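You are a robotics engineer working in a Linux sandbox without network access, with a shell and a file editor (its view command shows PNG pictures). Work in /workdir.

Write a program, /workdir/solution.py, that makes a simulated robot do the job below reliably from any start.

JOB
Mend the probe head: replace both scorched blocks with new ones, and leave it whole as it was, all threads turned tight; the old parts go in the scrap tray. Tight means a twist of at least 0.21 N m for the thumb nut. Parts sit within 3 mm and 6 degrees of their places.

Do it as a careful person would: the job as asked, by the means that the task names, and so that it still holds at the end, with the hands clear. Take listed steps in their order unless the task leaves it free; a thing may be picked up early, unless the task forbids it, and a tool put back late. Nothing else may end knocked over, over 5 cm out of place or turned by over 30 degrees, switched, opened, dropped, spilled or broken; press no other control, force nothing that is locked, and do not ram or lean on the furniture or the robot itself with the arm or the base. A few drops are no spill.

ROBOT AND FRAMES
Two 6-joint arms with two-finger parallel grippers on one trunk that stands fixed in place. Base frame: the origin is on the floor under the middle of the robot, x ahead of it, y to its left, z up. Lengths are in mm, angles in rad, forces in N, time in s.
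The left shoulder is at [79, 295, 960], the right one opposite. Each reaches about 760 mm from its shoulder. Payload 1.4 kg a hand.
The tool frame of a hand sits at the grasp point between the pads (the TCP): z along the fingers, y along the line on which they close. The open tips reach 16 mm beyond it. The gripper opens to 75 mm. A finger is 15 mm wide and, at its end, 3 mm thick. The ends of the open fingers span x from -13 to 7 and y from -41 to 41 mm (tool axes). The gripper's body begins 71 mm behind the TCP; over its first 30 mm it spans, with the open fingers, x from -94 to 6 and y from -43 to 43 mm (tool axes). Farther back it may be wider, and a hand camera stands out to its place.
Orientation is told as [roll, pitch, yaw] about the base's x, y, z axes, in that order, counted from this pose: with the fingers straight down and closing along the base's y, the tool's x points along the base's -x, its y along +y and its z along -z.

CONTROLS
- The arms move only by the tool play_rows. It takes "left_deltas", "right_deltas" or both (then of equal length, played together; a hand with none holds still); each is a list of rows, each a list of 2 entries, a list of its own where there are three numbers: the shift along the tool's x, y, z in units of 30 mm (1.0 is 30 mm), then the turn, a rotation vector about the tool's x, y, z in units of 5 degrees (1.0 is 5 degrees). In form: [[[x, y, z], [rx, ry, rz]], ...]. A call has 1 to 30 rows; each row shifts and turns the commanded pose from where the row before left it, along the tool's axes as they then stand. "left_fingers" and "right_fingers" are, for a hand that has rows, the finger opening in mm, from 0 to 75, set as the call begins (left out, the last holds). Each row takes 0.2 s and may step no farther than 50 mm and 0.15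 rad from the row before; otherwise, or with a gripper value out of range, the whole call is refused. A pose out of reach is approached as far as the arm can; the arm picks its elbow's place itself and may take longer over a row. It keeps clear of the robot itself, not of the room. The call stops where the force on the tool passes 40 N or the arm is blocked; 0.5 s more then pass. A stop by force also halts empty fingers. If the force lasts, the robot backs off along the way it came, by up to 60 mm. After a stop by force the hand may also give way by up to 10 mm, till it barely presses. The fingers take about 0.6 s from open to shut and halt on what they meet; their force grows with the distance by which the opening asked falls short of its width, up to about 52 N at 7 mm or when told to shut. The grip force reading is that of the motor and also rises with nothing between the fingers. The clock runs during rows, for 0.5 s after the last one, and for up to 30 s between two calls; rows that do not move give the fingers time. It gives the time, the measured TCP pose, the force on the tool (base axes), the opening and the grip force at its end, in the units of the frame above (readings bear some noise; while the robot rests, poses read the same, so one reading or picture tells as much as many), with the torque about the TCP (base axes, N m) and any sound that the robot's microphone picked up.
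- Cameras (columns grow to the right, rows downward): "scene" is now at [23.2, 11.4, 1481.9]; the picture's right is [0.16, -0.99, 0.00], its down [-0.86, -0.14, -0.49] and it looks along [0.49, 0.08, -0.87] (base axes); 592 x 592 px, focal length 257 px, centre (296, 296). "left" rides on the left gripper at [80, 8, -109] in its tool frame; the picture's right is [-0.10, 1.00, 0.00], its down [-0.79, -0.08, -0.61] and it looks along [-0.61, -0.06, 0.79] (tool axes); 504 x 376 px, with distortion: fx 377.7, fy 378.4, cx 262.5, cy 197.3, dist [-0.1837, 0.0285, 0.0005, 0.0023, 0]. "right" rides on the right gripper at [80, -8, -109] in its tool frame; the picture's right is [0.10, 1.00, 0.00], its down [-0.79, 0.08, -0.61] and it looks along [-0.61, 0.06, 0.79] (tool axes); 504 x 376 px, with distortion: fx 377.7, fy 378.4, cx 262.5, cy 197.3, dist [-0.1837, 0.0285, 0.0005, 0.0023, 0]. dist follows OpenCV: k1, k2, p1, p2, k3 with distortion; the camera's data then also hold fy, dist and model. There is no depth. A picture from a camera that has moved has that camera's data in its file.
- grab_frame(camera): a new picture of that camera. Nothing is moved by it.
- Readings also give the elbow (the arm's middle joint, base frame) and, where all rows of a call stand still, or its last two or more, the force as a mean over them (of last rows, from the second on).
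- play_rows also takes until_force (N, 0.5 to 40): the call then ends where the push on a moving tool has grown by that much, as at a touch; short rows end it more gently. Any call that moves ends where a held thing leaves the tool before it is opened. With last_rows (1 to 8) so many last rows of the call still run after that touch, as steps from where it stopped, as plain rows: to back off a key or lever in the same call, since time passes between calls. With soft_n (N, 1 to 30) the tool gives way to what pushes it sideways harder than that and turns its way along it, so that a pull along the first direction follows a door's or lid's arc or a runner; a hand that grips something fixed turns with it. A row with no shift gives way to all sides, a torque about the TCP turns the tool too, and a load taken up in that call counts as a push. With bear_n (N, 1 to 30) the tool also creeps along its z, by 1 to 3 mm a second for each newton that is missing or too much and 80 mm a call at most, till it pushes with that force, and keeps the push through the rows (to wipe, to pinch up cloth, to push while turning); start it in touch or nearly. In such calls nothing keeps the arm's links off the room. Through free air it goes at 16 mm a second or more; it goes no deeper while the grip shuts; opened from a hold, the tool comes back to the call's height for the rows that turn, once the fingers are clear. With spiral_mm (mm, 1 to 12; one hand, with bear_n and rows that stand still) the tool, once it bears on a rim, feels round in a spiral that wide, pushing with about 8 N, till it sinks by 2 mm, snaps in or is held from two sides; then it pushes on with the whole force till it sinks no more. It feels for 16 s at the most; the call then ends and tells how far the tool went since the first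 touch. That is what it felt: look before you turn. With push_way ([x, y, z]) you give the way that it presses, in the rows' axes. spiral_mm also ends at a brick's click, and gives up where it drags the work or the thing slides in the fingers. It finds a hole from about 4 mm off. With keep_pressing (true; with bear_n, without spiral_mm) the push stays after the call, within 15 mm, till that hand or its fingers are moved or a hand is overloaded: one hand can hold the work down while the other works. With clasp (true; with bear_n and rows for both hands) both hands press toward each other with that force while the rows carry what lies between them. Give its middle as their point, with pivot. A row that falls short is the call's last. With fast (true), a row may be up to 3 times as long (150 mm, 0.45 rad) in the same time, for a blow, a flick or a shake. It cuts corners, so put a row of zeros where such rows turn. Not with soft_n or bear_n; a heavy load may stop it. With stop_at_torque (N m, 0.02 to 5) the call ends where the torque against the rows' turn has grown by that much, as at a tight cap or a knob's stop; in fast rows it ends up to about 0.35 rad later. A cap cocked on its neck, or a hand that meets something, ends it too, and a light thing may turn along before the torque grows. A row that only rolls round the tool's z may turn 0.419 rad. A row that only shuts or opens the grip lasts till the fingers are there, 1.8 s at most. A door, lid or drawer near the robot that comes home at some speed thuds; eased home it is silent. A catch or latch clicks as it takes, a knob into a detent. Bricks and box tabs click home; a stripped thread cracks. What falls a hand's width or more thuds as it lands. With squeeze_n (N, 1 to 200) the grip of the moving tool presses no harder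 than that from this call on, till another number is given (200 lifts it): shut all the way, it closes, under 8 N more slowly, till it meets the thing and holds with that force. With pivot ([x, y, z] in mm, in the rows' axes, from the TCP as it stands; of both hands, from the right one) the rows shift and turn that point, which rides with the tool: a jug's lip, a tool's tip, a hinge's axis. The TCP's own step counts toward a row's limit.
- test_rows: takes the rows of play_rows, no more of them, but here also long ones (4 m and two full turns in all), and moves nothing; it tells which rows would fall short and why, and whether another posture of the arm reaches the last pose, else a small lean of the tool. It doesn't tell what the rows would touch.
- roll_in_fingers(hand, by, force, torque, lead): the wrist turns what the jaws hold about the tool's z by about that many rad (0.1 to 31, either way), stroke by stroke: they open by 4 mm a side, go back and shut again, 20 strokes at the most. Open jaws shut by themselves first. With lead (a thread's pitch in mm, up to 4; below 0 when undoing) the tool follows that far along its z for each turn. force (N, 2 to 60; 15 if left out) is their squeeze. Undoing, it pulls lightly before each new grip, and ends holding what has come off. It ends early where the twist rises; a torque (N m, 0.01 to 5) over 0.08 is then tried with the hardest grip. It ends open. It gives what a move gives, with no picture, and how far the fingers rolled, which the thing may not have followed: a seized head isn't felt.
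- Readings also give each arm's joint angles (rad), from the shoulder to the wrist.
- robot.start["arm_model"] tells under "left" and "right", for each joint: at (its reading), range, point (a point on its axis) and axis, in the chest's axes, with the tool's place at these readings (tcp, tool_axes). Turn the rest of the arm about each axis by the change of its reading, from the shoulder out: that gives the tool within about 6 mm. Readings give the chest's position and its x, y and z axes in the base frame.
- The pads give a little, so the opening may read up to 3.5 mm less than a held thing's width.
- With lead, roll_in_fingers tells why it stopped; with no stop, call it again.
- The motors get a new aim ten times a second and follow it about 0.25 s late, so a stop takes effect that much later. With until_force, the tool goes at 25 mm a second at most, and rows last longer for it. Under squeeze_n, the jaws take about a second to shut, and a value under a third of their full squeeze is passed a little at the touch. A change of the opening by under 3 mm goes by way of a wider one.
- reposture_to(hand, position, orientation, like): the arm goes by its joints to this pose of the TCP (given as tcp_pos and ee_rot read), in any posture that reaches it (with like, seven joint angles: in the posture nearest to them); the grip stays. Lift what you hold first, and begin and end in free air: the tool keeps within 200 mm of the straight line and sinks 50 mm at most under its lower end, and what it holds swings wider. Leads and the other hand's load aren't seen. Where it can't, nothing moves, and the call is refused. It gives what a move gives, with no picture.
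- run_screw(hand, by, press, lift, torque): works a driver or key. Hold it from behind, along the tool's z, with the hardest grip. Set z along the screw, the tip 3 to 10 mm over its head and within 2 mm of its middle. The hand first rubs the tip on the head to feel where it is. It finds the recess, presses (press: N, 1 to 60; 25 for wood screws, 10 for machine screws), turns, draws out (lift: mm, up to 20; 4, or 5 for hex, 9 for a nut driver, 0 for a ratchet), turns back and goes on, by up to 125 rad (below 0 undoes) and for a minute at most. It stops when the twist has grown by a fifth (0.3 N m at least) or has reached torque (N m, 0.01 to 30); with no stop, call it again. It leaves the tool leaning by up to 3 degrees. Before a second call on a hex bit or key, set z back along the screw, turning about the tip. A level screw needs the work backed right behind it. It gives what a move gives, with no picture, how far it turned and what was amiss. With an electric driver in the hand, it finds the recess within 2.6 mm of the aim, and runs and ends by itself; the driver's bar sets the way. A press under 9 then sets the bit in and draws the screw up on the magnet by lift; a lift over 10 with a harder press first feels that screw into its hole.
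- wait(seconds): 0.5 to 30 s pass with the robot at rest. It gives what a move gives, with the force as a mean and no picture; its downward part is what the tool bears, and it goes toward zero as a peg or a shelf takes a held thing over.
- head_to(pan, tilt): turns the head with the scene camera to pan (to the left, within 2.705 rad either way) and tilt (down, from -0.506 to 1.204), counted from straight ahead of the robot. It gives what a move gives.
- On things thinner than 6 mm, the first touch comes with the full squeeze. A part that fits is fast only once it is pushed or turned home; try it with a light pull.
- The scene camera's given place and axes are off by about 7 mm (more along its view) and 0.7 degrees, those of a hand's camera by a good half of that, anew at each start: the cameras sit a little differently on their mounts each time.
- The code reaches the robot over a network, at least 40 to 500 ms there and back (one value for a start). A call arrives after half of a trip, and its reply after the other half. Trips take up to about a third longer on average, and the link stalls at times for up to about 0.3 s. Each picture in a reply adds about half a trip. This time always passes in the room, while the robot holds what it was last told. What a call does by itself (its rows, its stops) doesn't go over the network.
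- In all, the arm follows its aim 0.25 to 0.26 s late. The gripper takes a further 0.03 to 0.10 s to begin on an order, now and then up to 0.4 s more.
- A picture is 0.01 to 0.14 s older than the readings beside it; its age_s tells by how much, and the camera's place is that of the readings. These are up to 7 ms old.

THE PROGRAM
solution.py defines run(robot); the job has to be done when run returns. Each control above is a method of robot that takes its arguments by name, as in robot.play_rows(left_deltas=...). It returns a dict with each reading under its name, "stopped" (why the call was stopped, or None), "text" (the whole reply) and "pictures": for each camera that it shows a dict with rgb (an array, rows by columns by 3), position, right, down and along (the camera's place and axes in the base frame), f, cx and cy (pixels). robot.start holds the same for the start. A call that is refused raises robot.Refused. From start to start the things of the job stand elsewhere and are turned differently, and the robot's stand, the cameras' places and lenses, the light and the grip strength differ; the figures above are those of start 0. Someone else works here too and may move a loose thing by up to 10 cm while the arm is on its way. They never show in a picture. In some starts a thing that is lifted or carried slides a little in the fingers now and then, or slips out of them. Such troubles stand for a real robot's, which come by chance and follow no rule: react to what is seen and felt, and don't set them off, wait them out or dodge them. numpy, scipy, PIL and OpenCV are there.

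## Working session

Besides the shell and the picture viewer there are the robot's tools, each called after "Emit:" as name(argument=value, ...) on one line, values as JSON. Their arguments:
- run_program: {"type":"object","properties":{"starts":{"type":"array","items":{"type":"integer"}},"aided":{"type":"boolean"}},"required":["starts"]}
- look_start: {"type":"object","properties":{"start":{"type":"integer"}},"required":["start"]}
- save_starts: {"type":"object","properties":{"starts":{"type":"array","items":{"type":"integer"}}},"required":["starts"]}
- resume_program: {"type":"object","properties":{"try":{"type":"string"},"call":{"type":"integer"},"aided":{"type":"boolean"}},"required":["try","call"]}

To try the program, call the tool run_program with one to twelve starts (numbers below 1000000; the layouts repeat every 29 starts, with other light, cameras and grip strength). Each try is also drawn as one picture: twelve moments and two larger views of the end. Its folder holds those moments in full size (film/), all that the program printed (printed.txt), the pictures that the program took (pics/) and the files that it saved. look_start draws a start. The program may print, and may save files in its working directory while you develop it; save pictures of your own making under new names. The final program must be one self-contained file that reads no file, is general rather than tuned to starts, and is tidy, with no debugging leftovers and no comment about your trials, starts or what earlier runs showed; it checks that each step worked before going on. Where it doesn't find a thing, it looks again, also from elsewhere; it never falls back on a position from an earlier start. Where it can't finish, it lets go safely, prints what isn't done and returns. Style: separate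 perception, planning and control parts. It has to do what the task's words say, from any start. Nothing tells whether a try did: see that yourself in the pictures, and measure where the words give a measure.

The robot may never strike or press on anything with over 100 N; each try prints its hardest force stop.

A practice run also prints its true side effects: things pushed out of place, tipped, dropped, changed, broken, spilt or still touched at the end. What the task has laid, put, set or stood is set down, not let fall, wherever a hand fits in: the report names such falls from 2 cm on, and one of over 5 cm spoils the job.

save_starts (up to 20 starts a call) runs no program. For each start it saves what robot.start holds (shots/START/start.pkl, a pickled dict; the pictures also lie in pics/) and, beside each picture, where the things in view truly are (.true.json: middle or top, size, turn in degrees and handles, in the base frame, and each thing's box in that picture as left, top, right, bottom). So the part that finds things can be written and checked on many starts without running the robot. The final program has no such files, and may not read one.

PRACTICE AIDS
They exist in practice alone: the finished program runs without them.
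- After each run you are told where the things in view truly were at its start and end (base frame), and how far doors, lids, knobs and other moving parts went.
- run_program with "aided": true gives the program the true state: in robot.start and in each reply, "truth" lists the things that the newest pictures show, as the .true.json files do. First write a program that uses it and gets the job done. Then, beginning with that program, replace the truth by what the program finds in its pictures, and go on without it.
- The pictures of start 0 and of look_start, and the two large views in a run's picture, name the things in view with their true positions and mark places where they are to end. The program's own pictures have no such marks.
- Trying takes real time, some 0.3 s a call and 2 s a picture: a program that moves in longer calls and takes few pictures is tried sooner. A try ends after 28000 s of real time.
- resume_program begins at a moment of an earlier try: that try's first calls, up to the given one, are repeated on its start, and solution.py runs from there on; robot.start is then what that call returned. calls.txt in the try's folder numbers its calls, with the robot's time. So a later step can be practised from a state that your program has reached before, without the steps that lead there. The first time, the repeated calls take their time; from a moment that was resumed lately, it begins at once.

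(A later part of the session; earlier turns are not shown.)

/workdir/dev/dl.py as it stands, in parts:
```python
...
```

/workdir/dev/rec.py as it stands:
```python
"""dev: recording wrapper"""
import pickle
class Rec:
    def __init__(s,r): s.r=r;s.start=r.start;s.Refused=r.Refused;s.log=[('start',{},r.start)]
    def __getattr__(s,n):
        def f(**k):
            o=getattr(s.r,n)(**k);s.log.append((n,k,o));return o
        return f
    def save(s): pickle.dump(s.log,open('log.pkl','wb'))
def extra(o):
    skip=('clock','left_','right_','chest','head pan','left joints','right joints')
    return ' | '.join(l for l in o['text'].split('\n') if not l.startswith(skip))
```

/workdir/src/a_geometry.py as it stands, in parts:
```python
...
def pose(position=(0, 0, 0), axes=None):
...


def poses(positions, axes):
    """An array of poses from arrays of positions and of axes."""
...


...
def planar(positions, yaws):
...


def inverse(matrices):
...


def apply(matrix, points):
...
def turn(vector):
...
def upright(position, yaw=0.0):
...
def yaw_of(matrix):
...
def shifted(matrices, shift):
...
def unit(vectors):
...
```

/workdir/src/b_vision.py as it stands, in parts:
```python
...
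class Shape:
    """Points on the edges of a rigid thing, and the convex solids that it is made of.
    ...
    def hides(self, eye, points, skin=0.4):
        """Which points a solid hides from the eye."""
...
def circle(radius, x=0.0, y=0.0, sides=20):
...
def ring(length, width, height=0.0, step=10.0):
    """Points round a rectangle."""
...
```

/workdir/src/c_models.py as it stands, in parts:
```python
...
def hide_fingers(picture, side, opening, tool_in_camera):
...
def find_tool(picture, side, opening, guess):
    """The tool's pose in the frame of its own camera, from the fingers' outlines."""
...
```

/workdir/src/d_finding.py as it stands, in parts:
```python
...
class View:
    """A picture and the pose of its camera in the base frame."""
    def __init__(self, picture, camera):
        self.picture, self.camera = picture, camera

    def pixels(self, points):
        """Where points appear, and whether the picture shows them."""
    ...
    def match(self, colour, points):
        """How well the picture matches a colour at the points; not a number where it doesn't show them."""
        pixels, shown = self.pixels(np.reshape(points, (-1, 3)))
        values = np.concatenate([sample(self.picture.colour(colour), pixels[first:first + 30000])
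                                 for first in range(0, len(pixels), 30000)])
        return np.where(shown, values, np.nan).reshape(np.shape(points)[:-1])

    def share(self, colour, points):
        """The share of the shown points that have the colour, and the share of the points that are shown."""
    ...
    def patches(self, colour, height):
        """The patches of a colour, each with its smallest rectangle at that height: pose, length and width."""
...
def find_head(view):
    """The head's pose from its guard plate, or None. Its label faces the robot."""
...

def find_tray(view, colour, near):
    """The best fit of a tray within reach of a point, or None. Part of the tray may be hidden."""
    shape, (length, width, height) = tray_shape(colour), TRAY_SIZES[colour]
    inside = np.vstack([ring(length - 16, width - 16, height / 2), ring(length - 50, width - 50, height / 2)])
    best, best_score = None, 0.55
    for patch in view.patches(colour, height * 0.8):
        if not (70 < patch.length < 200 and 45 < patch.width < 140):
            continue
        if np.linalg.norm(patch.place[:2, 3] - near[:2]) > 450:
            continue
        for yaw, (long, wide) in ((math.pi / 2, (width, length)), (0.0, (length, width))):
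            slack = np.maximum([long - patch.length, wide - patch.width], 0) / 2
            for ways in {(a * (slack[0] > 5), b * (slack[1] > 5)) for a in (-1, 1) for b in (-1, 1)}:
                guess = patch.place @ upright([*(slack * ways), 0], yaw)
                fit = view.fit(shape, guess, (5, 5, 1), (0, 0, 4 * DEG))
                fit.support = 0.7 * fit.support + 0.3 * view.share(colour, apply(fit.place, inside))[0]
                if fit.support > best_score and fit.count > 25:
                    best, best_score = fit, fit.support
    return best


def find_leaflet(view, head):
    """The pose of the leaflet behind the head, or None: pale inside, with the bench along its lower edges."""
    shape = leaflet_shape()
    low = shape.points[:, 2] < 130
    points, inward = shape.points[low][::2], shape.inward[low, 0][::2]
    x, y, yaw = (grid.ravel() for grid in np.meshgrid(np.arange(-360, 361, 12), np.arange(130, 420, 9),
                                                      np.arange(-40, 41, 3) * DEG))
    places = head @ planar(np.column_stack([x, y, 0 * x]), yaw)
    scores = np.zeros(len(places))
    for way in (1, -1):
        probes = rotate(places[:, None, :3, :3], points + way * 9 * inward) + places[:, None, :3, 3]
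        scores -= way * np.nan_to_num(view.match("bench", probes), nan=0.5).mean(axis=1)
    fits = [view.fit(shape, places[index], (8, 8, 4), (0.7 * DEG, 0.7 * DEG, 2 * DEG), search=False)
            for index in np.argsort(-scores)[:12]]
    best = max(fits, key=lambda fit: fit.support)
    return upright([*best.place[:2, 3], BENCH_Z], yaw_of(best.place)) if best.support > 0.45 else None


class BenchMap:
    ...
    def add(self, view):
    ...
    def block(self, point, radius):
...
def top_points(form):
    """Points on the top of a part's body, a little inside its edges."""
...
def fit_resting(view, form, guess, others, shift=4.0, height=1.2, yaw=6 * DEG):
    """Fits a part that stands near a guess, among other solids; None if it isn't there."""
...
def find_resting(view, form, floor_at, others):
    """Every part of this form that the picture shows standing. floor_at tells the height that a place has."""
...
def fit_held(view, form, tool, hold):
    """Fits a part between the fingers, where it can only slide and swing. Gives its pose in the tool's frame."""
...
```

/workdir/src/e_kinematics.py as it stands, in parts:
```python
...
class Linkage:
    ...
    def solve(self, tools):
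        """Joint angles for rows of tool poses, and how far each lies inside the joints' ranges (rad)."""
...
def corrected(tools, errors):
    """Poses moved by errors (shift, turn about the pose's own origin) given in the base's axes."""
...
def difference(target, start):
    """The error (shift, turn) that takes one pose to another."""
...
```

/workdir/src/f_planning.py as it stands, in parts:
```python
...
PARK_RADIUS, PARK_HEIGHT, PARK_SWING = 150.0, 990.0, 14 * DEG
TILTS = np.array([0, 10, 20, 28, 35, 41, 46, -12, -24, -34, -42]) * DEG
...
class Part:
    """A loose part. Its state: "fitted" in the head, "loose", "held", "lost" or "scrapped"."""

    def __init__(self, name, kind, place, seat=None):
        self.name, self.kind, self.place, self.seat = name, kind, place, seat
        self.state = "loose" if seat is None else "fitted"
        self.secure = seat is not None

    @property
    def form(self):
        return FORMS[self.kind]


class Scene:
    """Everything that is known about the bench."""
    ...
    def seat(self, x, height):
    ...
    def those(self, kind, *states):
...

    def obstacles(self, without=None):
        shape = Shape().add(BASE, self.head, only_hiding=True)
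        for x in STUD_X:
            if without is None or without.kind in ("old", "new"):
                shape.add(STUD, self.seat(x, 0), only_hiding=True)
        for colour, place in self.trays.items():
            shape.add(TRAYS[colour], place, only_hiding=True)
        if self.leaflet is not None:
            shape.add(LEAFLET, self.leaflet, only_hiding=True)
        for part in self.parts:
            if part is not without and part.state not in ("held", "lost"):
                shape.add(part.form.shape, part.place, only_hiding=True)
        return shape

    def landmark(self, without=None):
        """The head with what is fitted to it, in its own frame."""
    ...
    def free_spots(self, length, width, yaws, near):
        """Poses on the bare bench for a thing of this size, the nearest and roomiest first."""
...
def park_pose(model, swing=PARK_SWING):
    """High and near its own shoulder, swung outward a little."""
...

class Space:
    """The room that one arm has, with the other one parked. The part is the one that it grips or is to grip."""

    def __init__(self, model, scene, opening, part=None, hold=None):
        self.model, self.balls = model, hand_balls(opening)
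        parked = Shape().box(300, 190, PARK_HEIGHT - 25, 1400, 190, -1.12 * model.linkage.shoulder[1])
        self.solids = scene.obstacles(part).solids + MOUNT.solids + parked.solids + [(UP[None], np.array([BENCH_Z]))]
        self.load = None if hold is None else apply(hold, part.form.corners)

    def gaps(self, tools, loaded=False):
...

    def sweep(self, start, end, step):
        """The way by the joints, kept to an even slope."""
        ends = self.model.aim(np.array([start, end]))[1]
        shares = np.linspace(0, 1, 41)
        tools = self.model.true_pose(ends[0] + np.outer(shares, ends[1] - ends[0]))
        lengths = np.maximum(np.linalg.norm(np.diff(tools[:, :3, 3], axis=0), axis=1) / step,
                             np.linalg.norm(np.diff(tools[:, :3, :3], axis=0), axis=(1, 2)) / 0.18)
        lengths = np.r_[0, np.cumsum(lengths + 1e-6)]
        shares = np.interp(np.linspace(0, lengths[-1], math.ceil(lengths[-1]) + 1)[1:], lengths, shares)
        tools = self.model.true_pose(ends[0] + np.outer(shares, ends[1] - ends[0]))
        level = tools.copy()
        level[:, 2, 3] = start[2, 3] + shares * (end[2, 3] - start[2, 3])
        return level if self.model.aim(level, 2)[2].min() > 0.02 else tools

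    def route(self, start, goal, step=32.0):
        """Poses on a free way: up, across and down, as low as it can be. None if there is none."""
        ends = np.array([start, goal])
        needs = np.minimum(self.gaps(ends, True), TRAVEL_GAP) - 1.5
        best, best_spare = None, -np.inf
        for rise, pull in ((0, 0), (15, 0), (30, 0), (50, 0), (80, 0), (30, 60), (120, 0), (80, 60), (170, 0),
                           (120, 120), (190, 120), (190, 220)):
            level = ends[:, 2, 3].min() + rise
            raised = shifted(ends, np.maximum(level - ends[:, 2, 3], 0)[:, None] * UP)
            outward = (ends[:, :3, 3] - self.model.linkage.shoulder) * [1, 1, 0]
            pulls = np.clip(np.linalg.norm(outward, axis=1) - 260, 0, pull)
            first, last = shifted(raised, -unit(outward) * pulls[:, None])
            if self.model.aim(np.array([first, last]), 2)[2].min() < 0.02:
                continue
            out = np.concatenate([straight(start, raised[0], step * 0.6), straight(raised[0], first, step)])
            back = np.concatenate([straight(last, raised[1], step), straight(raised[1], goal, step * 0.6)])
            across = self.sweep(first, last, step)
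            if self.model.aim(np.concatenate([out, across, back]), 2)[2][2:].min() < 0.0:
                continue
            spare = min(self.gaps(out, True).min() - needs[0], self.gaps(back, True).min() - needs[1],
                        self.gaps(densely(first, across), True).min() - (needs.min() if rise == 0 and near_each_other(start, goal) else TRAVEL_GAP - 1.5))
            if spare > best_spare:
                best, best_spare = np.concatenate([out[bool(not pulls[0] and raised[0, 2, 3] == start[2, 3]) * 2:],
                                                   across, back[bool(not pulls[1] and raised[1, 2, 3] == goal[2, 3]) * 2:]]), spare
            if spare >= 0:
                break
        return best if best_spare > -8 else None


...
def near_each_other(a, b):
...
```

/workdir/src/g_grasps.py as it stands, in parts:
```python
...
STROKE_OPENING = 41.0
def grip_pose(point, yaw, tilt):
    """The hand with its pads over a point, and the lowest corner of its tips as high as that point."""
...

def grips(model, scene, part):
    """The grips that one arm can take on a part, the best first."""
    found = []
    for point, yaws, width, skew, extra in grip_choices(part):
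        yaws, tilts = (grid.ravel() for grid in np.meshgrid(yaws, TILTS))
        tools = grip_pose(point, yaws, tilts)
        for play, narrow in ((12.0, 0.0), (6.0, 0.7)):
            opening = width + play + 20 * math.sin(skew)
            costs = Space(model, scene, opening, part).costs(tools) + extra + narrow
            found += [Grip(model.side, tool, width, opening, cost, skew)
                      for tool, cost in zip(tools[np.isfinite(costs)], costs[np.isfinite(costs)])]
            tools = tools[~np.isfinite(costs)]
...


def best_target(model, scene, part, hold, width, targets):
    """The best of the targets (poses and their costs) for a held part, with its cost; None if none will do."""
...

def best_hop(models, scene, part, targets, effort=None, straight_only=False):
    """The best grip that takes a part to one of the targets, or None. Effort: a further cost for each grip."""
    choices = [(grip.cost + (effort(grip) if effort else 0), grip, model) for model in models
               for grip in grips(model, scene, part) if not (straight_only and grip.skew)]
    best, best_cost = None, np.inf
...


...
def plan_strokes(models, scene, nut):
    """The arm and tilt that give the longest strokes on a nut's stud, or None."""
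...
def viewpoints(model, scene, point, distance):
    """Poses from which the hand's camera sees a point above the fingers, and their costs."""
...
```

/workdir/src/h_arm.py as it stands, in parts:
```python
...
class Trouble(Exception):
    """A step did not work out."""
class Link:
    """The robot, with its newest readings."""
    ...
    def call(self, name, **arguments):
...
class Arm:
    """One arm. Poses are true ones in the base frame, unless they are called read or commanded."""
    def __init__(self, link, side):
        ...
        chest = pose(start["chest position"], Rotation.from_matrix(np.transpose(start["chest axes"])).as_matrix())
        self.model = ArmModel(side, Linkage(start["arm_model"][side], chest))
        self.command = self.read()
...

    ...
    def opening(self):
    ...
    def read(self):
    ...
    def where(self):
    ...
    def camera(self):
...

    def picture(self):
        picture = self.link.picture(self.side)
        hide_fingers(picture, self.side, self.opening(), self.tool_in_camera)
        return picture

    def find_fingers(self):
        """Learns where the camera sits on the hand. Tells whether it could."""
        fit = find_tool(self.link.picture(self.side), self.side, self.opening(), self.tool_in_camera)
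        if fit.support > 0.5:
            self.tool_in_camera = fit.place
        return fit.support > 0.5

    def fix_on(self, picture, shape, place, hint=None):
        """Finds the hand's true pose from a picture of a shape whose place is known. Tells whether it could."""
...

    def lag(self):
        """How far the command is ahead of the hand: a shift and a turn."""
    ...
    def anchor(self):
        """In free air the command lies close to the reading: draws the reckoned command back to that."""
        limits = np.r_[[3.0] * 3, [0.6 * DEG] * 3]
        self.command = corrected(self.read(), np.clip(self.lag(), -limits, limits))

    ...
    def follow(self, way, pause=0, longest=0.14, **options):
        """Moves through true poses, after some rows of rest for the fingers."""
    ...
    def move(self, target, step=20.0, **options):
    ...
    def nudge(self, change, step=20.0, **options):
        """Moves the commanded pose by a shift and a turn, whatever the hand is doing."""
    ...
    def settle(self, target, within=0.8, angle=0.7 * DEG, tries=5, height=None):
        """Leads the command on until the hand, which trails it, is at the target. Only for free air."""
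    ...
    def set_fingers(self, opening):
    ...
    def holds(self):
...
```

```bash
cd /workdir/src; python - <<'E'
p='h_arm.py';s=open(p).read()
a=s.index('    def picture(self):\n        picture = self.link.picture(self.side)');b=s.index('    def fix_on(')
s=s[:a]+'''    def picture(self):
        """A picture with the fingers masked. Until the arm is calibrated, they show where the camera sits."""
        picture = self.link.picture(self.side)
        if not self.calibrated:
            fit = find_tool(picture, self.side, self.opening(), self.tool_in_camera)
            self.tool_in_camera = fit.place if fit.support > 0.5 else self.tool_in_camera
        hide_fingers(picture, self.side, self.opening(), self.tool_in_camera)
        return picture

'''+s[b:]
s=s.replace("limits = np.r_[[3.0] * 3, [0.6 * DEG] * 3]","limits = np.r_[[1.5] * 3, [0.4 * DEG] * 3]")
open(p,'w').write(s)
p='g_grasps.py';s=open(p).read()
s=s.replace("def grips(model, scene, part):","def grips(model, scene, part, tilts=TILTS):")
s=s.replace("""        yaws, tilts = (grid.ravel() for grid in np.meshgrid(yaws, TILTS))
        tools = grip_pose(point, yaws, tilts)""","""        tools = grip_pose(point, *(grid.ravel() for grid in np.meshgrid(yaws, tilts)))""")
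s=s.replace("effort=None, straight_only=False):","effort=None, straight_only=False, tilts=TILTS):")
s=s.replace("for grip in grips(model, scene, part) if","for grip in grips(model, scene, part, tilts) if")
s+='''

def standoff(tool, distance):
    """The pose from which the hand looks at what it is about to grip."""
    return shifted(tool, unit(UP - 0.6 * tool[:3, 2]) * distance)


def turned_about(tool, point, angles, drop=0.0):
    """The hand's poses as it turns about the upright through a point, sinking by drop for each radian."""
    angles = np.asarray(angles)
    return shifted(planar(point, angles) @ shifted(tool, -point), -drop * angles[..., None] * UP)
'''
open(p,'w').write(s)
E
cat > i_skills.py <<'E'
# =============================================================================
# Control, part 2: going places and looking
# =============================================================================


class Looker:
    """The two arms and the head camera, with what they have found out about the bench."""

    def __init__(self, robot):
        self.link = Link(robot)
        self.arms = {side: Arm(self.link, side) for side in ("left", "right")}
        self.models = [arm.model for arm in self.arms.values()]
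        self.scene = None

    def draw_in(self, arm, swing=PARK_SWING):
        """Parks an arm before anything is known: straight back toward its shoulder, then round."""
        outward = arm.where()[:2, 3] - arm.model.linkage.shoulder[:2]
        now = math.atan2(outward[1], outward[0]) * math.copysign(1, arm.model.linkage.shoulder[1])
        back, parked = park_pose(arm.model, now), park_pose(arm.model, swing)
        stop = arm.follow(np.concatenate([sweep(arm.model, arm.where(), back), sweep(arm.model, back, parked)]))
        if stop:
            raise Trouble(f"the {arm.side} arm could not be drawn in: {stop}")
        arm.parked = swing == PARK_SWING

    def park(self, arm):
        if not arm.parked:
            self.go(arm, park_pose(arm.model))
            arm.parked = True

    def travel(self, arm, goal, fingers=None):
        for other in self.arms.values():
            if other is not arm:
                self.park(other)
        self.go(arm, goal, fingers)

    def go(self, arm, goal, fingers=None):
        space = Space(arm.model, self.scene, max(arm.opening(), fingers or 0), arm.load, arm.hold)
        way = space.route(arm.where(), goal, 24 if arm.load else 36)
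        if way is None:
            raise Trouble(f"there is no free way for the {arm.side} hand")
        arm.anchor()
        self.check(arm, arm.follow(way, fingers=fingers))

    def check(self, arm, stop):
        if arm.load and not arm.holds():
            part, arm.load = arm.load, None
            part.place, part.state = arm.where() @ arm.hold, "lost"
            raise Trouble(f"the {part.name} slipped out of the fingers")
        if stop:
            raise Trouble(f"the {arm.side} hand was stopped: {stop}")

    def overview(self, pan, tilt=1.0):
        """A view of the head camera, with the robot's own mount masked."""
        self.link.call("head_to", pan=float(pan), tilt=float(tilt))
        picture = self.link.picture("scene")
        view = View(picture, picture.given_pose)
        mask = np.zeros(picture.hidden.shape, np.uint8)
        cv2.fillPoly(mask, [view.pixels(ring(170, 830, 897) + [80, 0, 0])[0].astype(np.int32)], 1)
        picture.hidden = mask > 0
        return view

    def survey(self):
        """Finds the head, the trays, the leaflet and the bare bench, with the arms in two places if need be."""
        views = []
        for swing, pans in ((PARK_SWING, (0.0,)), (-45 * DEG, (0.0, -0.7, 0.7)), (PARK_SWING, (-0.7, 0.7))):
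            for arm in self.arms.values():
                self.draw_in(arm, swing)
            for pan in pans:
                views.append(self.overview(pan))
                if self.read_overviews(views):
                    break
            if self.read_overviews(views[-1:]):
                break
        for arm in self.arms.values():
            if not arm.parked:
                self.draw_in(arm)
        if self.scene is None or len(self.scene.trays) < 2:
            raise Trouble("the probe head or a tray is not to be seen")

    def read_overviews(self, views):
        """Adds to the scene what the views show. Tells whether everything has been found."""
        if self.scene is None:
            head = find_head(views[-1])
            if head is None:
                return False
            self.scene = Scene(head)
        else:
            views = views[-1:]
        scene = self.scene
        for view in views:
            scene.bench.add(view)
            for colour in TRAYS.keys() - scene.trays.keys():
                fit = find_tray(view, colour, scene.head[:3, 3])
                if fit:
                    scene.trays[colour] = on_bench(fit.place)
            if scene.leaflet is None:
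                scene.leaflet = find_leaflet(view, scene.head)
        return len(scene.trays) == 2 and scene.leaflet is not None

    def look(self, arm, without=None):
        """A view of a hand's camera. Where it shows the head, the hand's pose is corrected by it."""
        picture, scene = arm.picture(), self.scene
        shape = scene.landmark(without)
        if arm.load:
            shape.add(arm.load.form.shape, inverse(scene.head) @ arm.where() @ arm.hold, only_hiding=True)
        hint = None if arm.calibrated else find_head(View(picture, arm.camera()))
        fixed = arm.fix_on(picture, shape, scene.head, hint)
        view = View(picture, arm.camera())
        view.fixed = fixed
        return view

    def view_pose(self, models, point, distance, unlike=()):
        """The best arm and pose from which to see a point, turned away from some earlier poses."""
        choices = []
        for model in models:
            tools, costs = viewpoints(model, self.scene, point, distance)
            for other in unlike:
                costs = costs + np.maximum(1.6 - np.linalg.norm(tools[:, :3, :3] - other[:3, :3], axis=(1, 2)), 0) * 2
            costs = costs + self.effort(model.side, tools)
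            choices.append((costs.min(), model.side, tools[costs.argmin()]))
        cost, side, tool = min(choices, key=lambda choice: choice[0])
        if not np.isfinite(cost):
            raise Trouble("no hand can get a view of that place")
        return self.arms[side], tool

    def effort(self, side, tools):
        """A small cost for the way that a hand has to go."""
        arm = self.arms[side]
        joints = arm.model.linkage.solve(tools)[0]
        return 0.25 * np.abs(joints - arm.joints()).max(axis=-1) + 0.3 * arm.parked

    def calibrate(self, arm):
        """Lets a hand find itself by two pictures of the head, before it first goes near anything."""
        seen, fixes = [], 0
        while not arm.calibrated:
            if len(seen) == 5:
                raise Trouble(f"the {arm.side} camera does not find the head")
            point = self.scene.head[:3, 3] + UP * 30
            seen.append(self.view_pose([arm.model], point, 230 if fixes else 290, seen)[1])
            self.travel(arm, seen[-1], FULL_OPENING)
            fixes += self.look(arm).fixed
            arm.calibrated = fixes == 2

    def inspect(self, point, distance=240, unlike=(), without=None):
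        """Goes and looks at a point with the hand that suits best. Gives the view and that hand's pose."""
        arm = self.view_pose(self.models, point, distance, unlike)[0]
        self.calibrate(arm)
        tool = self.view_pose([arm.model], point, distance, unlike)[1]
        self.travel(arm, tool, FULL_OPENING)
        return self.look(arm, without), tool

    def see_tray(self, colour, view):
        """Renews a tray's pose from a view. Tells whether the view shows it."""
        place = self.scene.trays[colour]
        fit = fit_tray(view, colour, place) or find_tray(view, colour, place[:3, 3])
        if fit:
            self.scene.trays[colour] = on_bench(fit.place)
        return bool(fit)

    def see_part(self, part, view):
        """Renews a loose part's pose from a view, also if it has been moved. Tells whether the view shows it."""
        scene = self.scene
        others = scene.obstacles(part)
        fit = fit_resting(view, part.form, part.place, others)
        if fit is None and part.state != "fitted":
            known = [other.place[:2, 3] for other in scene.those(part.kind, "fitted", "loose", "scrapped")
                     if other is not part]
            fits = [each for each in find_resting(view, part.form, scene.floor_at, others)
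                    if all(np.linalg.norm(each.place[:2, 3] - point) > 15 for point in known)]
            fit = min(fits, key=lambda each: np.linalg.norm(each.place[:2, 3] - part.place[:2, 3]), default=None)
        if fit:
            part.place = upright(fit.place[:3, 3], yaw_of(fit.place))
        return bool(fit)

    def search(self, part):
        """Looks for a part round the place where it last was."""
        middle = np.r_[part.place[:2, 3], BENCH_Z + 15]
        around = np.column_stack([circle(110, sides=6), np.zeros(6)])
        seen = []
        for offset in [np.zeros(3), np.zeros(3), *around]:
            try:
                view, tool = self.inspect(middle + offset, 280, seen[:1] if len(seen) == 1 else ())
            except Trouble as trouble:
                print(f"while looking for the {part.name}: {trouble}")
                continue
            seen.append(tool)
            if self.see_part(part, view):
                part.state = "loose"
                return
        raise Trouble(f"the {part.name} is not to be found")


# =============================================================================
# Control, part 3: handling the parts
# =============================================================================


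class Handler(Looker):
    """Picks parts up, puts them down, and fits them to the head."""

    def choose_grip(self, part, targets, models, **limits):
        return best_hop(models, self.scene, part, targets, lambda grip: self.effort(grip.side, grip.tool), **limits)

    def pick(self, part, targets, models=None, **limits):
        """Takes a part with a grip that suits one of the targets. Gives the arm, or None if there is no such grip."""
        looked_from = None
        for _ in range(6):
            grip = self.choose_grip(part, targets(), models or self.models, **limits)
            if grip is None:
                return None
            arm = self.arms[grip.side]
            if not arm.calibrated:
                self.calibrate(arm)
                continue
            if looked_from is not None and near_each_other(looked_from, grip.tool):
                self.take(arm, part, grip)
                return arm
            self.travel(arm, standoff(grip.tool, 36), grip.opening)
            view = self.look(arm, part)
            looked_from = grip.tool
            if not self.see_part(part, view):
                if part.state == "fitted":
                    raise Trouble(f"the {part.name} is not seen in its place")
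                part.state = "lost"
                raise Trouble(f"the {part.name} is no longer where it was")
        raise Trouble(f"no grip on the {part.name} could be settled on")

    def take(self, arm, part, grip):
        """From just above a part: goes down round it, grips it and lifts it clear."""
        above = shifted(grip.tool, UP * (part.form.height - part.form.middle[2] + 4))
        self.check(arm, arm.move(above, fingers=grip.opening))
        arm.settle(above, 1.2, 1.0 * DEG, 2, 3.0)
        stop = arm.nudge(UP * (grip.tool[2, 3] - arm.where()[2, 3] - 0.5), 8, until_force=14)
        if stop or arm.where()[2, 3] > grip.tool[2, 3] + 4:
            arm.move(above)
            raise Trouble(f"the fingers met something on their way down to the {part.name}")
        arm.settle(grip.tool, 1.5, 1.2 * DEG, 2, 0.7)
        arm.set_fingers(0)
        if not grip.width - 4.5 < arm.opening() < grip.opening - 1 + 2 * bool(grip.skew):
            found = arm.opening()
            arm.set_fingers(grip.opening)
            arm.move(above)
            raise Trouble(f"the fingers closed to {found:.0f} mm, which is not the {part.name}")
        self.grasped(arm, part, grip.width)
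        self.lift(arm, 24 if part.seat is not None else 18)

    def grasped(self, arm, part, width):
        hold = inverse(arm.where()) @ part.place
        hold[1, 3] -= apply(hold, part.form.middle)[1]
        arm.load, arm.hold, arm.width = part, squared(hold), width
        part.state, part.secure = "held", False

    def lift(self, arm, height):
        self.check(arm, arm.nudge(UP * height, 6))
        if arm.lag()[2] > 6:
            raise Trouble(f"the {arm.load.name} does not come up")

    def measure_hold(self, arm, view):
        hold = fit_held(view, arm.load.form, arm.where(), arm.hold)
        if hold is not None:
            arm.hold = hold
        return hold is not None

    def let_go(self, arm, state, rise=26):
        part = arm.load
        part.place, part.state = arm.where() @ arm.hold, state
        arm.load = None
        arm.set_fingers(arm.opening() + 9)
        arm.nudge(UP * rise, 9)
        arm.anchor()

    def put_down(self, arm, targets, is_free, state="loose"):
        """Sets the held part down on the best of the targets that a look shows to be free."""
        part = arm.load
        for _ in range(5):
            place = best_target(arm.model, self.scene, part, arm.hold, arm.width, targets())[0]
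            if place is None:
                break
            self.travel(arm, shifted(place, UP * 18) @ inverse(arm.hold))
            view = self.look(arm)
            self.measure_hold(arm, view)
            if not is_free(view, place):
                continue
            tool = place @ inverse(arm.hold)
            self.check(arm, arm.move(shifted(tool, UP * 5), 8))
            self.check(arm, arm.nudge(UP * (tool[2, 3] - arm.where()[2, 3] - 2.5), 4))
            self.let_go(arm, state)
            part.place = upright([*part.place[:2, 3], place[2, 3]], yaw_of(part.place))
            return
        raise Trouble(f"there is no place to set the {part.name} down")

    def bench_spots(self, part, near):
        if part.kind == "plate":
            return self.scene.free_spots(*PLATE_SIZE[:2], np.array([0, 15, -15, 35, -35, 60, -60, 90]) * DEG
                                         + math.pi * (part.place[:3, 0] @ self.scene.head[:3, 0] < 0), near)
        return self.scene.free_spots(36, 36, np.arange(0, 360, 30) * DEG, near)

    def set_aside(self, arm, near):
        """Stands the held part on the bare bench."""
        part = arm.load

        def is_bare(view, place):
            points = apply(place, ring(*part.form.size[:2] + 10, 0, 6))
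            screen = Shape().add(part.form.shape, arm.where() @ arm.hold).add(self.scene.obstacles())
            bare, shown = view.share("bench", points[~screen.hides(view.camera[:3, 3], points, -2)].reshape(-1, 3))
            if bare < 0.7 and shown > 0.2:
                self.scene.bench.block(place[:3, 3], 20)
            return bare >= 0.7 or not shown > 0.2

        self.put_down(arm, lambda: self.bench_spots(part, near), is_bare)

    def align(self, arm, place, heights=(14, 4)):
        """Holds the part just above a pose on the head, by what the camera shows of the part and of the head."""
        self.travel(arm, shifted(place, UP * heights[0]) @ inverse(arm.hold))
        for height in heights[1:] + heights[-1:]:
            view = self.look(arm)
            if not view.fixed:
                raise Trouble("the camera does not find the head under the hand")
            self.measure_hold(arm, view)
            arm.settle(shifted(place, UP * height) @ inverse(arm.hold), 0.5, 0.4 * DEG, 5, 1.5)
            self.check(arm, None)

    def height_of_load(self, arm):
        return (arm.where() @ arm.hold)[2, 3]

    def circle_round(self, arm, radius, swing=0.0):
        """Leads the command once round a small circle, swinging it to and fro about the upright."""
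        angles = np.linspace(0, 2 * math.pi, 11)
        changes = np.zeros((len(angles) + 1, 6))
        changes[:-1, 0], changes[:-1, 1], changes[:-1, 5] = radius * np.cos(angles), radius * np.sin(angles), \
            swing * np.sin(2 * angles)
        self.check(arm, arm.play(corrected(np.tile(arm.command, (len(changes), 1, 1)), changes)))

    def press_in(self, arm, seat, rim, swing):
        """Lowers the aligned part over a rim onto its seat, feeling round where it catches. Tells whether it sank."""
        sunk = seat[2, 3] + 2.0
        self.check(arm, arm.nudge(UP * (rim - 5.5 - self.height_of_load(arm)), 2.5))
        for radius in (2.0, 3.5, 5.0, 7.0, None):
            if arm.lag()[2] > -3.0:
                drop = seat[2, 3] - 3 - self.height_of_load(arm) - arm.lag()[2]
                self.check(arm, arm.nudge(UP * max(drop, -7), 2.5))
                if drop < -7 and arm.lag()[2] > -3.0:
                    self.check(arm, arm.nudge(UP * (drop + 7), 2.5))
            if self.height_of_load(arm) < sunk:
                return True
            if radius:
                self.check(arm, arm.nudge(UP * min(0, -arm.lag()[2] - 4) * -1 * 0))
                self.circle_round(arm, radius, swing * radius)
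        return False


# =============================================================================
# Control, part 4: the thumb nuts
# =============================================================================

STROKE_GRIP, LEAD = 20.0, PITCH / (2 * math.pi)


class Fitter(Handler):
    """Turns the thumb nuts, stroke by stroke about their studs."""

    def ready_strokes(self, nut):
        strokes = plan_strokes(self.models, self.scene, nut)
        if strokes is None:
            raise Trouble(f"no hand can turn the {nut.name}")
        arm = self.arms[strokes.side]
        self.calibrate(arm)
        return arm, plan_strokes([arm.model], self.scene, nut) or strokes

    def swing(self, arm, strokes, bottom, start, end, rise, fingers, **options):
        """Sets the fingers, then turns the hand about the nut from one yaw to another."""
        step = min(0.4, 24 / (240 * math.sin(strokes.tilt) + 1))
        shares = np.linspace(0, 1, math.ceil(abs(end - start) / step) + 1)[1:]
        way = strokes.tool(bottom + np.outer(shares, UP * rise), start + shares * (end - start))
        return arm.follow(way, 1, 0.42, fingers=fingers, fast=True, **options)

    def straddle(self, arm, strokes, nut, yaws):
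        """Looks at the nut from each of the yaws, and goes down round it at the last. Gives its underside."""
        for yaw in yaws:
            self.travel(arm, standoff(strokes.tool(nut.place[:3, 3], yaw), 24), STROKE_OPENING)
            view = self.look(arm, nut)
        rise = nut_rise(view, nut.seat, nut.place[2, 3] - nut.seat[2, 3])
        if rise is None:
            nut.state = "lost"
            raise Trouble(f"the {nut.name} is not on its stud")
        nut.place = shifted(nut.seat, UP * rise)
        tool = strokes.tool(nut.place[:3, 3], yaws[-1])
        self.check(arm, arm.move(shifted(tool, UP * 14), 12))
        self.check(arm, arm.move(tool, 7, until_force=14))
        arm.settle(tool, 1.2, 1.0 * DEG, 3)
        return nut.place[:3, 3].copy()

    def comes_up(self, arm):
        """Pulls lightly at the gripped nut. If it holds, the pull is taken back."""
        pulled = 0.0
        for step, limit in ((5.5, 3.0), (7.0, 4.0)):
            before = arm.lag()[2]
            stop = arm.nudge(UP * step, 4)
            pulled += step
            if stop:
                return False
            if arm.lag()[2] - max(before, 0) * (pulled == step) > limit:
                arm.nudge(-UP * pulled, 6)
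                return False
        return True

    def unscrew(self, nut):
        """Turns a nut off its stud and stands it on the bench."""
        arm, strokes = self.ready_strokes(nut)
        low, high = strokes.low, strokes.high
        bottom = self.straddle(arm, strokes, nut, (high, (low + high) / 2, low))
        nut.secure = False
        rise, top = LEAD * (high - low), self.scene.head[2, 3] + THREAD_TOP
        for _ in range(math.ceil(13 * PITCH / rise)):
            self.check(arm, self.swing(arm, strokes, bottom, low, high, rise, STROKE_GRIP))
            if arm.opening() < 24:
                raise Trouble(f"the fingers have lost the {nut.name}")
            bottom[2] = min(bottom[2] + rise, top + 0.5)
            nut.place = upright(bottom)
            if bottom[2] > top - 1.3 * PITCH:
                hold = inverse(arm.where()) @ nut.place
                if self.comes_up(arm):
                    nut.place = arm.where() @ hold
                    self.grasped(arm, nut, nut.form.size[0])
                    return self.set_aside(arm, nut.seat[:3, 3])
            self.check(arm, self.swing(arm, strokes, bottom, high, low, 0, STROKE_OPENING))
            arm.anchor()
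        raise Trouble(f"the {nut.name} does not come off")
E
python - <<'E'
p='f_planning.py';s=open(p).read()
a=s.index('    def sweep(self');b=s.index('    def route(self')
sw=s[a:b];s=s[:a]+s[b:]
sw='\n'.join(l[4:] if l.startswith('    ') else l for l in sw.split('\n')).replace('def sweep(self, start, end, step):','def sweep(model, start, end, step=32.0):').replace('self.model','model')
s=s.replace('class Space:',sw+'\nclass Space:').replace('self.sweep(first, last, step)','sweep(self.model, first, last, step)')
s=s.replace('''    def obstacles(self, without=None):''','''    def floor_at(self, point):
        """How high above the bench a thing stands at this point."""
        inside = [(np.abs(apply(inverse(place), point)[:2]) < np.array(TRAY_SIZES[colour][:2]) / 2).all()
                  for colour, place in self.trays.items()]
        return TRAY_FLOOR * any(inside)

    def obstacles(self, without=None):''')
s+='''

def on_bench(place):
    return upright([*place[:2, 3], BENCH_Z], yaw_of(place))


def squared(hold):
    """A part's pose in the tool's frame once the closing fingers have turned its nearest face square to them."""
    axis = hold[:3, np.abs(hold[1, :3]).argmax()]
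    spin = np.cross(axis * np.sign(axis[1]), [0, 1, 0])
    return pose(hold[:3, 3], turn(unit(spin) * math.asin(min(1.0, np.linalg.norm(spin)))) @ hold[:3, :3])
'''
open(p,'w').write(s)
p='d_finding.py';s=open(p).read()
s=s.replace('''        self.picture, self.camera = picture, camera

''','''        self.picture, self.camera, self.fixed = picture, camera, False

''')
s=s.replace('''        pixels, shown = self.pixels(np.reshape(points, (-1, 3)))
''','''        if not np.size(points):
            return np.full(1, np.nan)
        pixels, shown = self.pixels(np.reshape(points, (-1, 3)))
''')
a=s.index('def find_tray(');b=s.index('def find_leaflet(')
s=s[:a]+'''def fit_tray(view, colour, guess):
    """Fits a tray near a guess; None if it isn't there."""
    length, width, height = TRAY_SIZES[colour]
    inside = np.vstack([ring(length - 16, width - 16, height / 2), ring(length - 50, width - 50, height / 2)])
    fit = view.fit(TRAYS[colour], guess, (5, 5, 1), (0, 0, 4 * DEG))
    fit.support = 0.7 * fit.support + 0.3 * view.share(colour, apply(fit.place, inside))[0]
    return fit if fit.support > 0.55 and fit.count > 20 else None


def find_tray(view, colour, near):
    """The best fit of a tray within reach of a point, or None. Part of the tray may be hidden."""
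    (length, width, height), fits = TRAY_SIZES[colour], []
    for patch in view.patches(colour, height * 0.8):
        if not (70 < patch.length < 200 and 45 < patch.width < 140):
            continue
        if np.linalg.norm(patch.place[:2, 3] - near[:2]) > 450:
            continue
        for yaw, (long, wide) in ((math.pi / 2, (width, length)), (0.0, (length, width))):
            slack = np.maximum([long - patch.length, wide - patch.width], 0) / 2
            for ways in {(a * (slack[0] > 5), b * (slack[1] > 5)) for a in (-1, 1) for b in (-1, 1)}:
                fits.append(fit_tray(view, colour, patch.place @ upright([*(slack * ways), 0], yaw)))
    return max(filter(None, fits), key=lambda fit: fit.support, default=None)


'''+s[b:]
s+='''

def nut_rise(view, seat, expected):
    """How far above its seat a nut is on its stud, or None if it isn't there."""
    form = FORMS["nut"]
    fit = view.fit(form.shape, shifted(seat, UP * expected), (0.5, 0.5, 3), 0.2 * DEG)
    there = fit.support > 0.4 and view.share("brass", apply(fit.place, top_points(form)))[0] > 0.5
    return max(0.0, fit.place[2, 3] - seat[2, 3]) if there else None
'''
open(p,'w').write(s)
E
cat > j_job.py <<'E'
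# =============================================================================
# The job
# =============================================================================


class Job(Fitter):

    def take_stock(self):
        self.survey()
        scene = self.scene

        def fitted(name, kind, x, height):
            return Part(name, kind, scene.seat(x, height), scene.seat(x, height))

        scene.parts = [fitted(f"{end} nut", "nut", x, NUT_SEAT) for end, x in zip(("left", "right"), STUD_X)]
        scene.parts.append(fitted("guard plate", "plate", 0, PLATE_SEAT))
        for number, x in enumerate(SOCKET_X, 1):
            scene.parts.append(fitted(f"block {number}", "new", x, BLOCK_SEAT))
            scene.parts[-1].secure = False

    def remove_plate(self):
        plate = self.scene.those("plate")[0]
        near = plate.seat[:3, 3]
        arm = self.pick(plate, lambda: self.bench_spots(plate, near))
        if arm is None:
            raise Trouble("no hand can take the guard plate")
        self.set_aside(arm, near)
E
cd ../dev; cat > wrap.py <<'E'
"""dev wrapper helpers: recording, tracing, checkpoints"""
from dl import *
import dl,traceback
from rec import extra
class Rec:
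    def __init__(s,r,offset=0): s.r=r;s.start=r.start;s.Refused=r.Refused;s.log=[('start',{},r.start)];s.offset=offset;s.notes={}
    def n(s): return s.offset+len(s.log)-1
    def __getattr__(s,n):
        def f(**k):
            o=getattr(s.r,n)(**k);s.log.append((n,k,o));return o
        return f
    def save(s): pickle.dump(s.log,open('log.pkl','wb'));pickle.dump(s.notes,open('notes.pkl','wb'));TR.flush()
TR=open('trace.txt','w')
def tr(*a): print(*a,file=TR)
def caller():
    return '<'.join(f.name for f in traceback.extract_stack()[::-1] if '/src/' in f.filename and f.name not in('<lambda>',))[:70]
_play=Arm.play
def play(a,commands,fingers=None,**k):
    r=_play(a,commands,fingers,**k);o=a.link.readings;lag=a.lag();W=a.where()
    J=a.link.robot.job;H=inverse(J.scene.head) if J.scene else np.eye(4)
    ld='' if not a.load else 'load %s'%(H@W@a.hold)[:3,3].round(1)
    tr(f'[{a.link.robot.n()}] t={o["clock"]} {a.side[0]} {caller()} n={len(commands)} f={fingers} tcp',(H@W)[:3,3].round(1),'lag',lag[:3].round(1),(lag[3:]/DEG).round(1),'F',o[a.side+'_ft_force'],'Tz',o[a.side+'_torque'][2],'w',a.opening(),ld,r or '')
    return r
Arm.play=play
_look=Looker.look
def look(J,arm,without=None):
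    before=arm.where();v=_look(J,arm,without);R=J.link.robot;d=difference(arm.where(),before)
    tr(f'[{R.n()}] LOOK {arm.side[0]} {caller()} fixed={v.fixed}',d[:3].round(1),(d[3:]/DEG).round(2))
    R.notes[R.n()]=dict(side=arm.side,camera=v.camera,tool=arm.where(),tic=arm.tool_in_camera,opening=arm.opening(),load=arm.load and arm.load.kind,hold=arm.hold,head=J.scene.head,parts=[(p.name,p.kind,p.state,p.place.copy(),p.secure) for p in J.scene.parts],trays=dict(J.scene.trays),i=len(R.log)-1)
    return v
Looker.look=look
def keep(J,name):
    R=J.link.robot;J.link.robot=None;rd=J.link.readings;J.link.readings={k:v for k,v in rd.items() if k not in('pictures',)}
    pickle.dump((J,R.n()),open(f'ck_{R.n()}.pkl','wb'));J.link.robot=R;J.link.readings=rd
    tr('CHECKPOINT',name,'call',R.n())
def begin(robot,ck=None):
    if ck is None:
        R=Rec(robot);J=Job(R)
    else:
        J,n=pickle.load(open(ck,'rb'));R=Rec(robot,n);J.link.robot=R
    R.job=J
    return R,J
E
cat > ../solution.py <<'E'
import sys; sys.path.insert(0,'/workdir/dev')
from wrap import *
def run(robot):
    R,J=begin(robot)
    try:
        J.take_stock();keep(J,'stock')
        for n in J.scene.those('nut'):
            J.unscrew(n);keep(J,n.name)
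        J.remove_plate();keep(J,'plate')
        seen=[]
        for x,d in((0,230),(-40,180),(40,180),(0,200)):
            v,t=J.inspect(J.scene.seat(x,25)[:3,3],d,seen);seen.append(t)
    finally: R.save()
E
python -c "import wrap"; rm -f trace.txt
```

```text
(no output)
```

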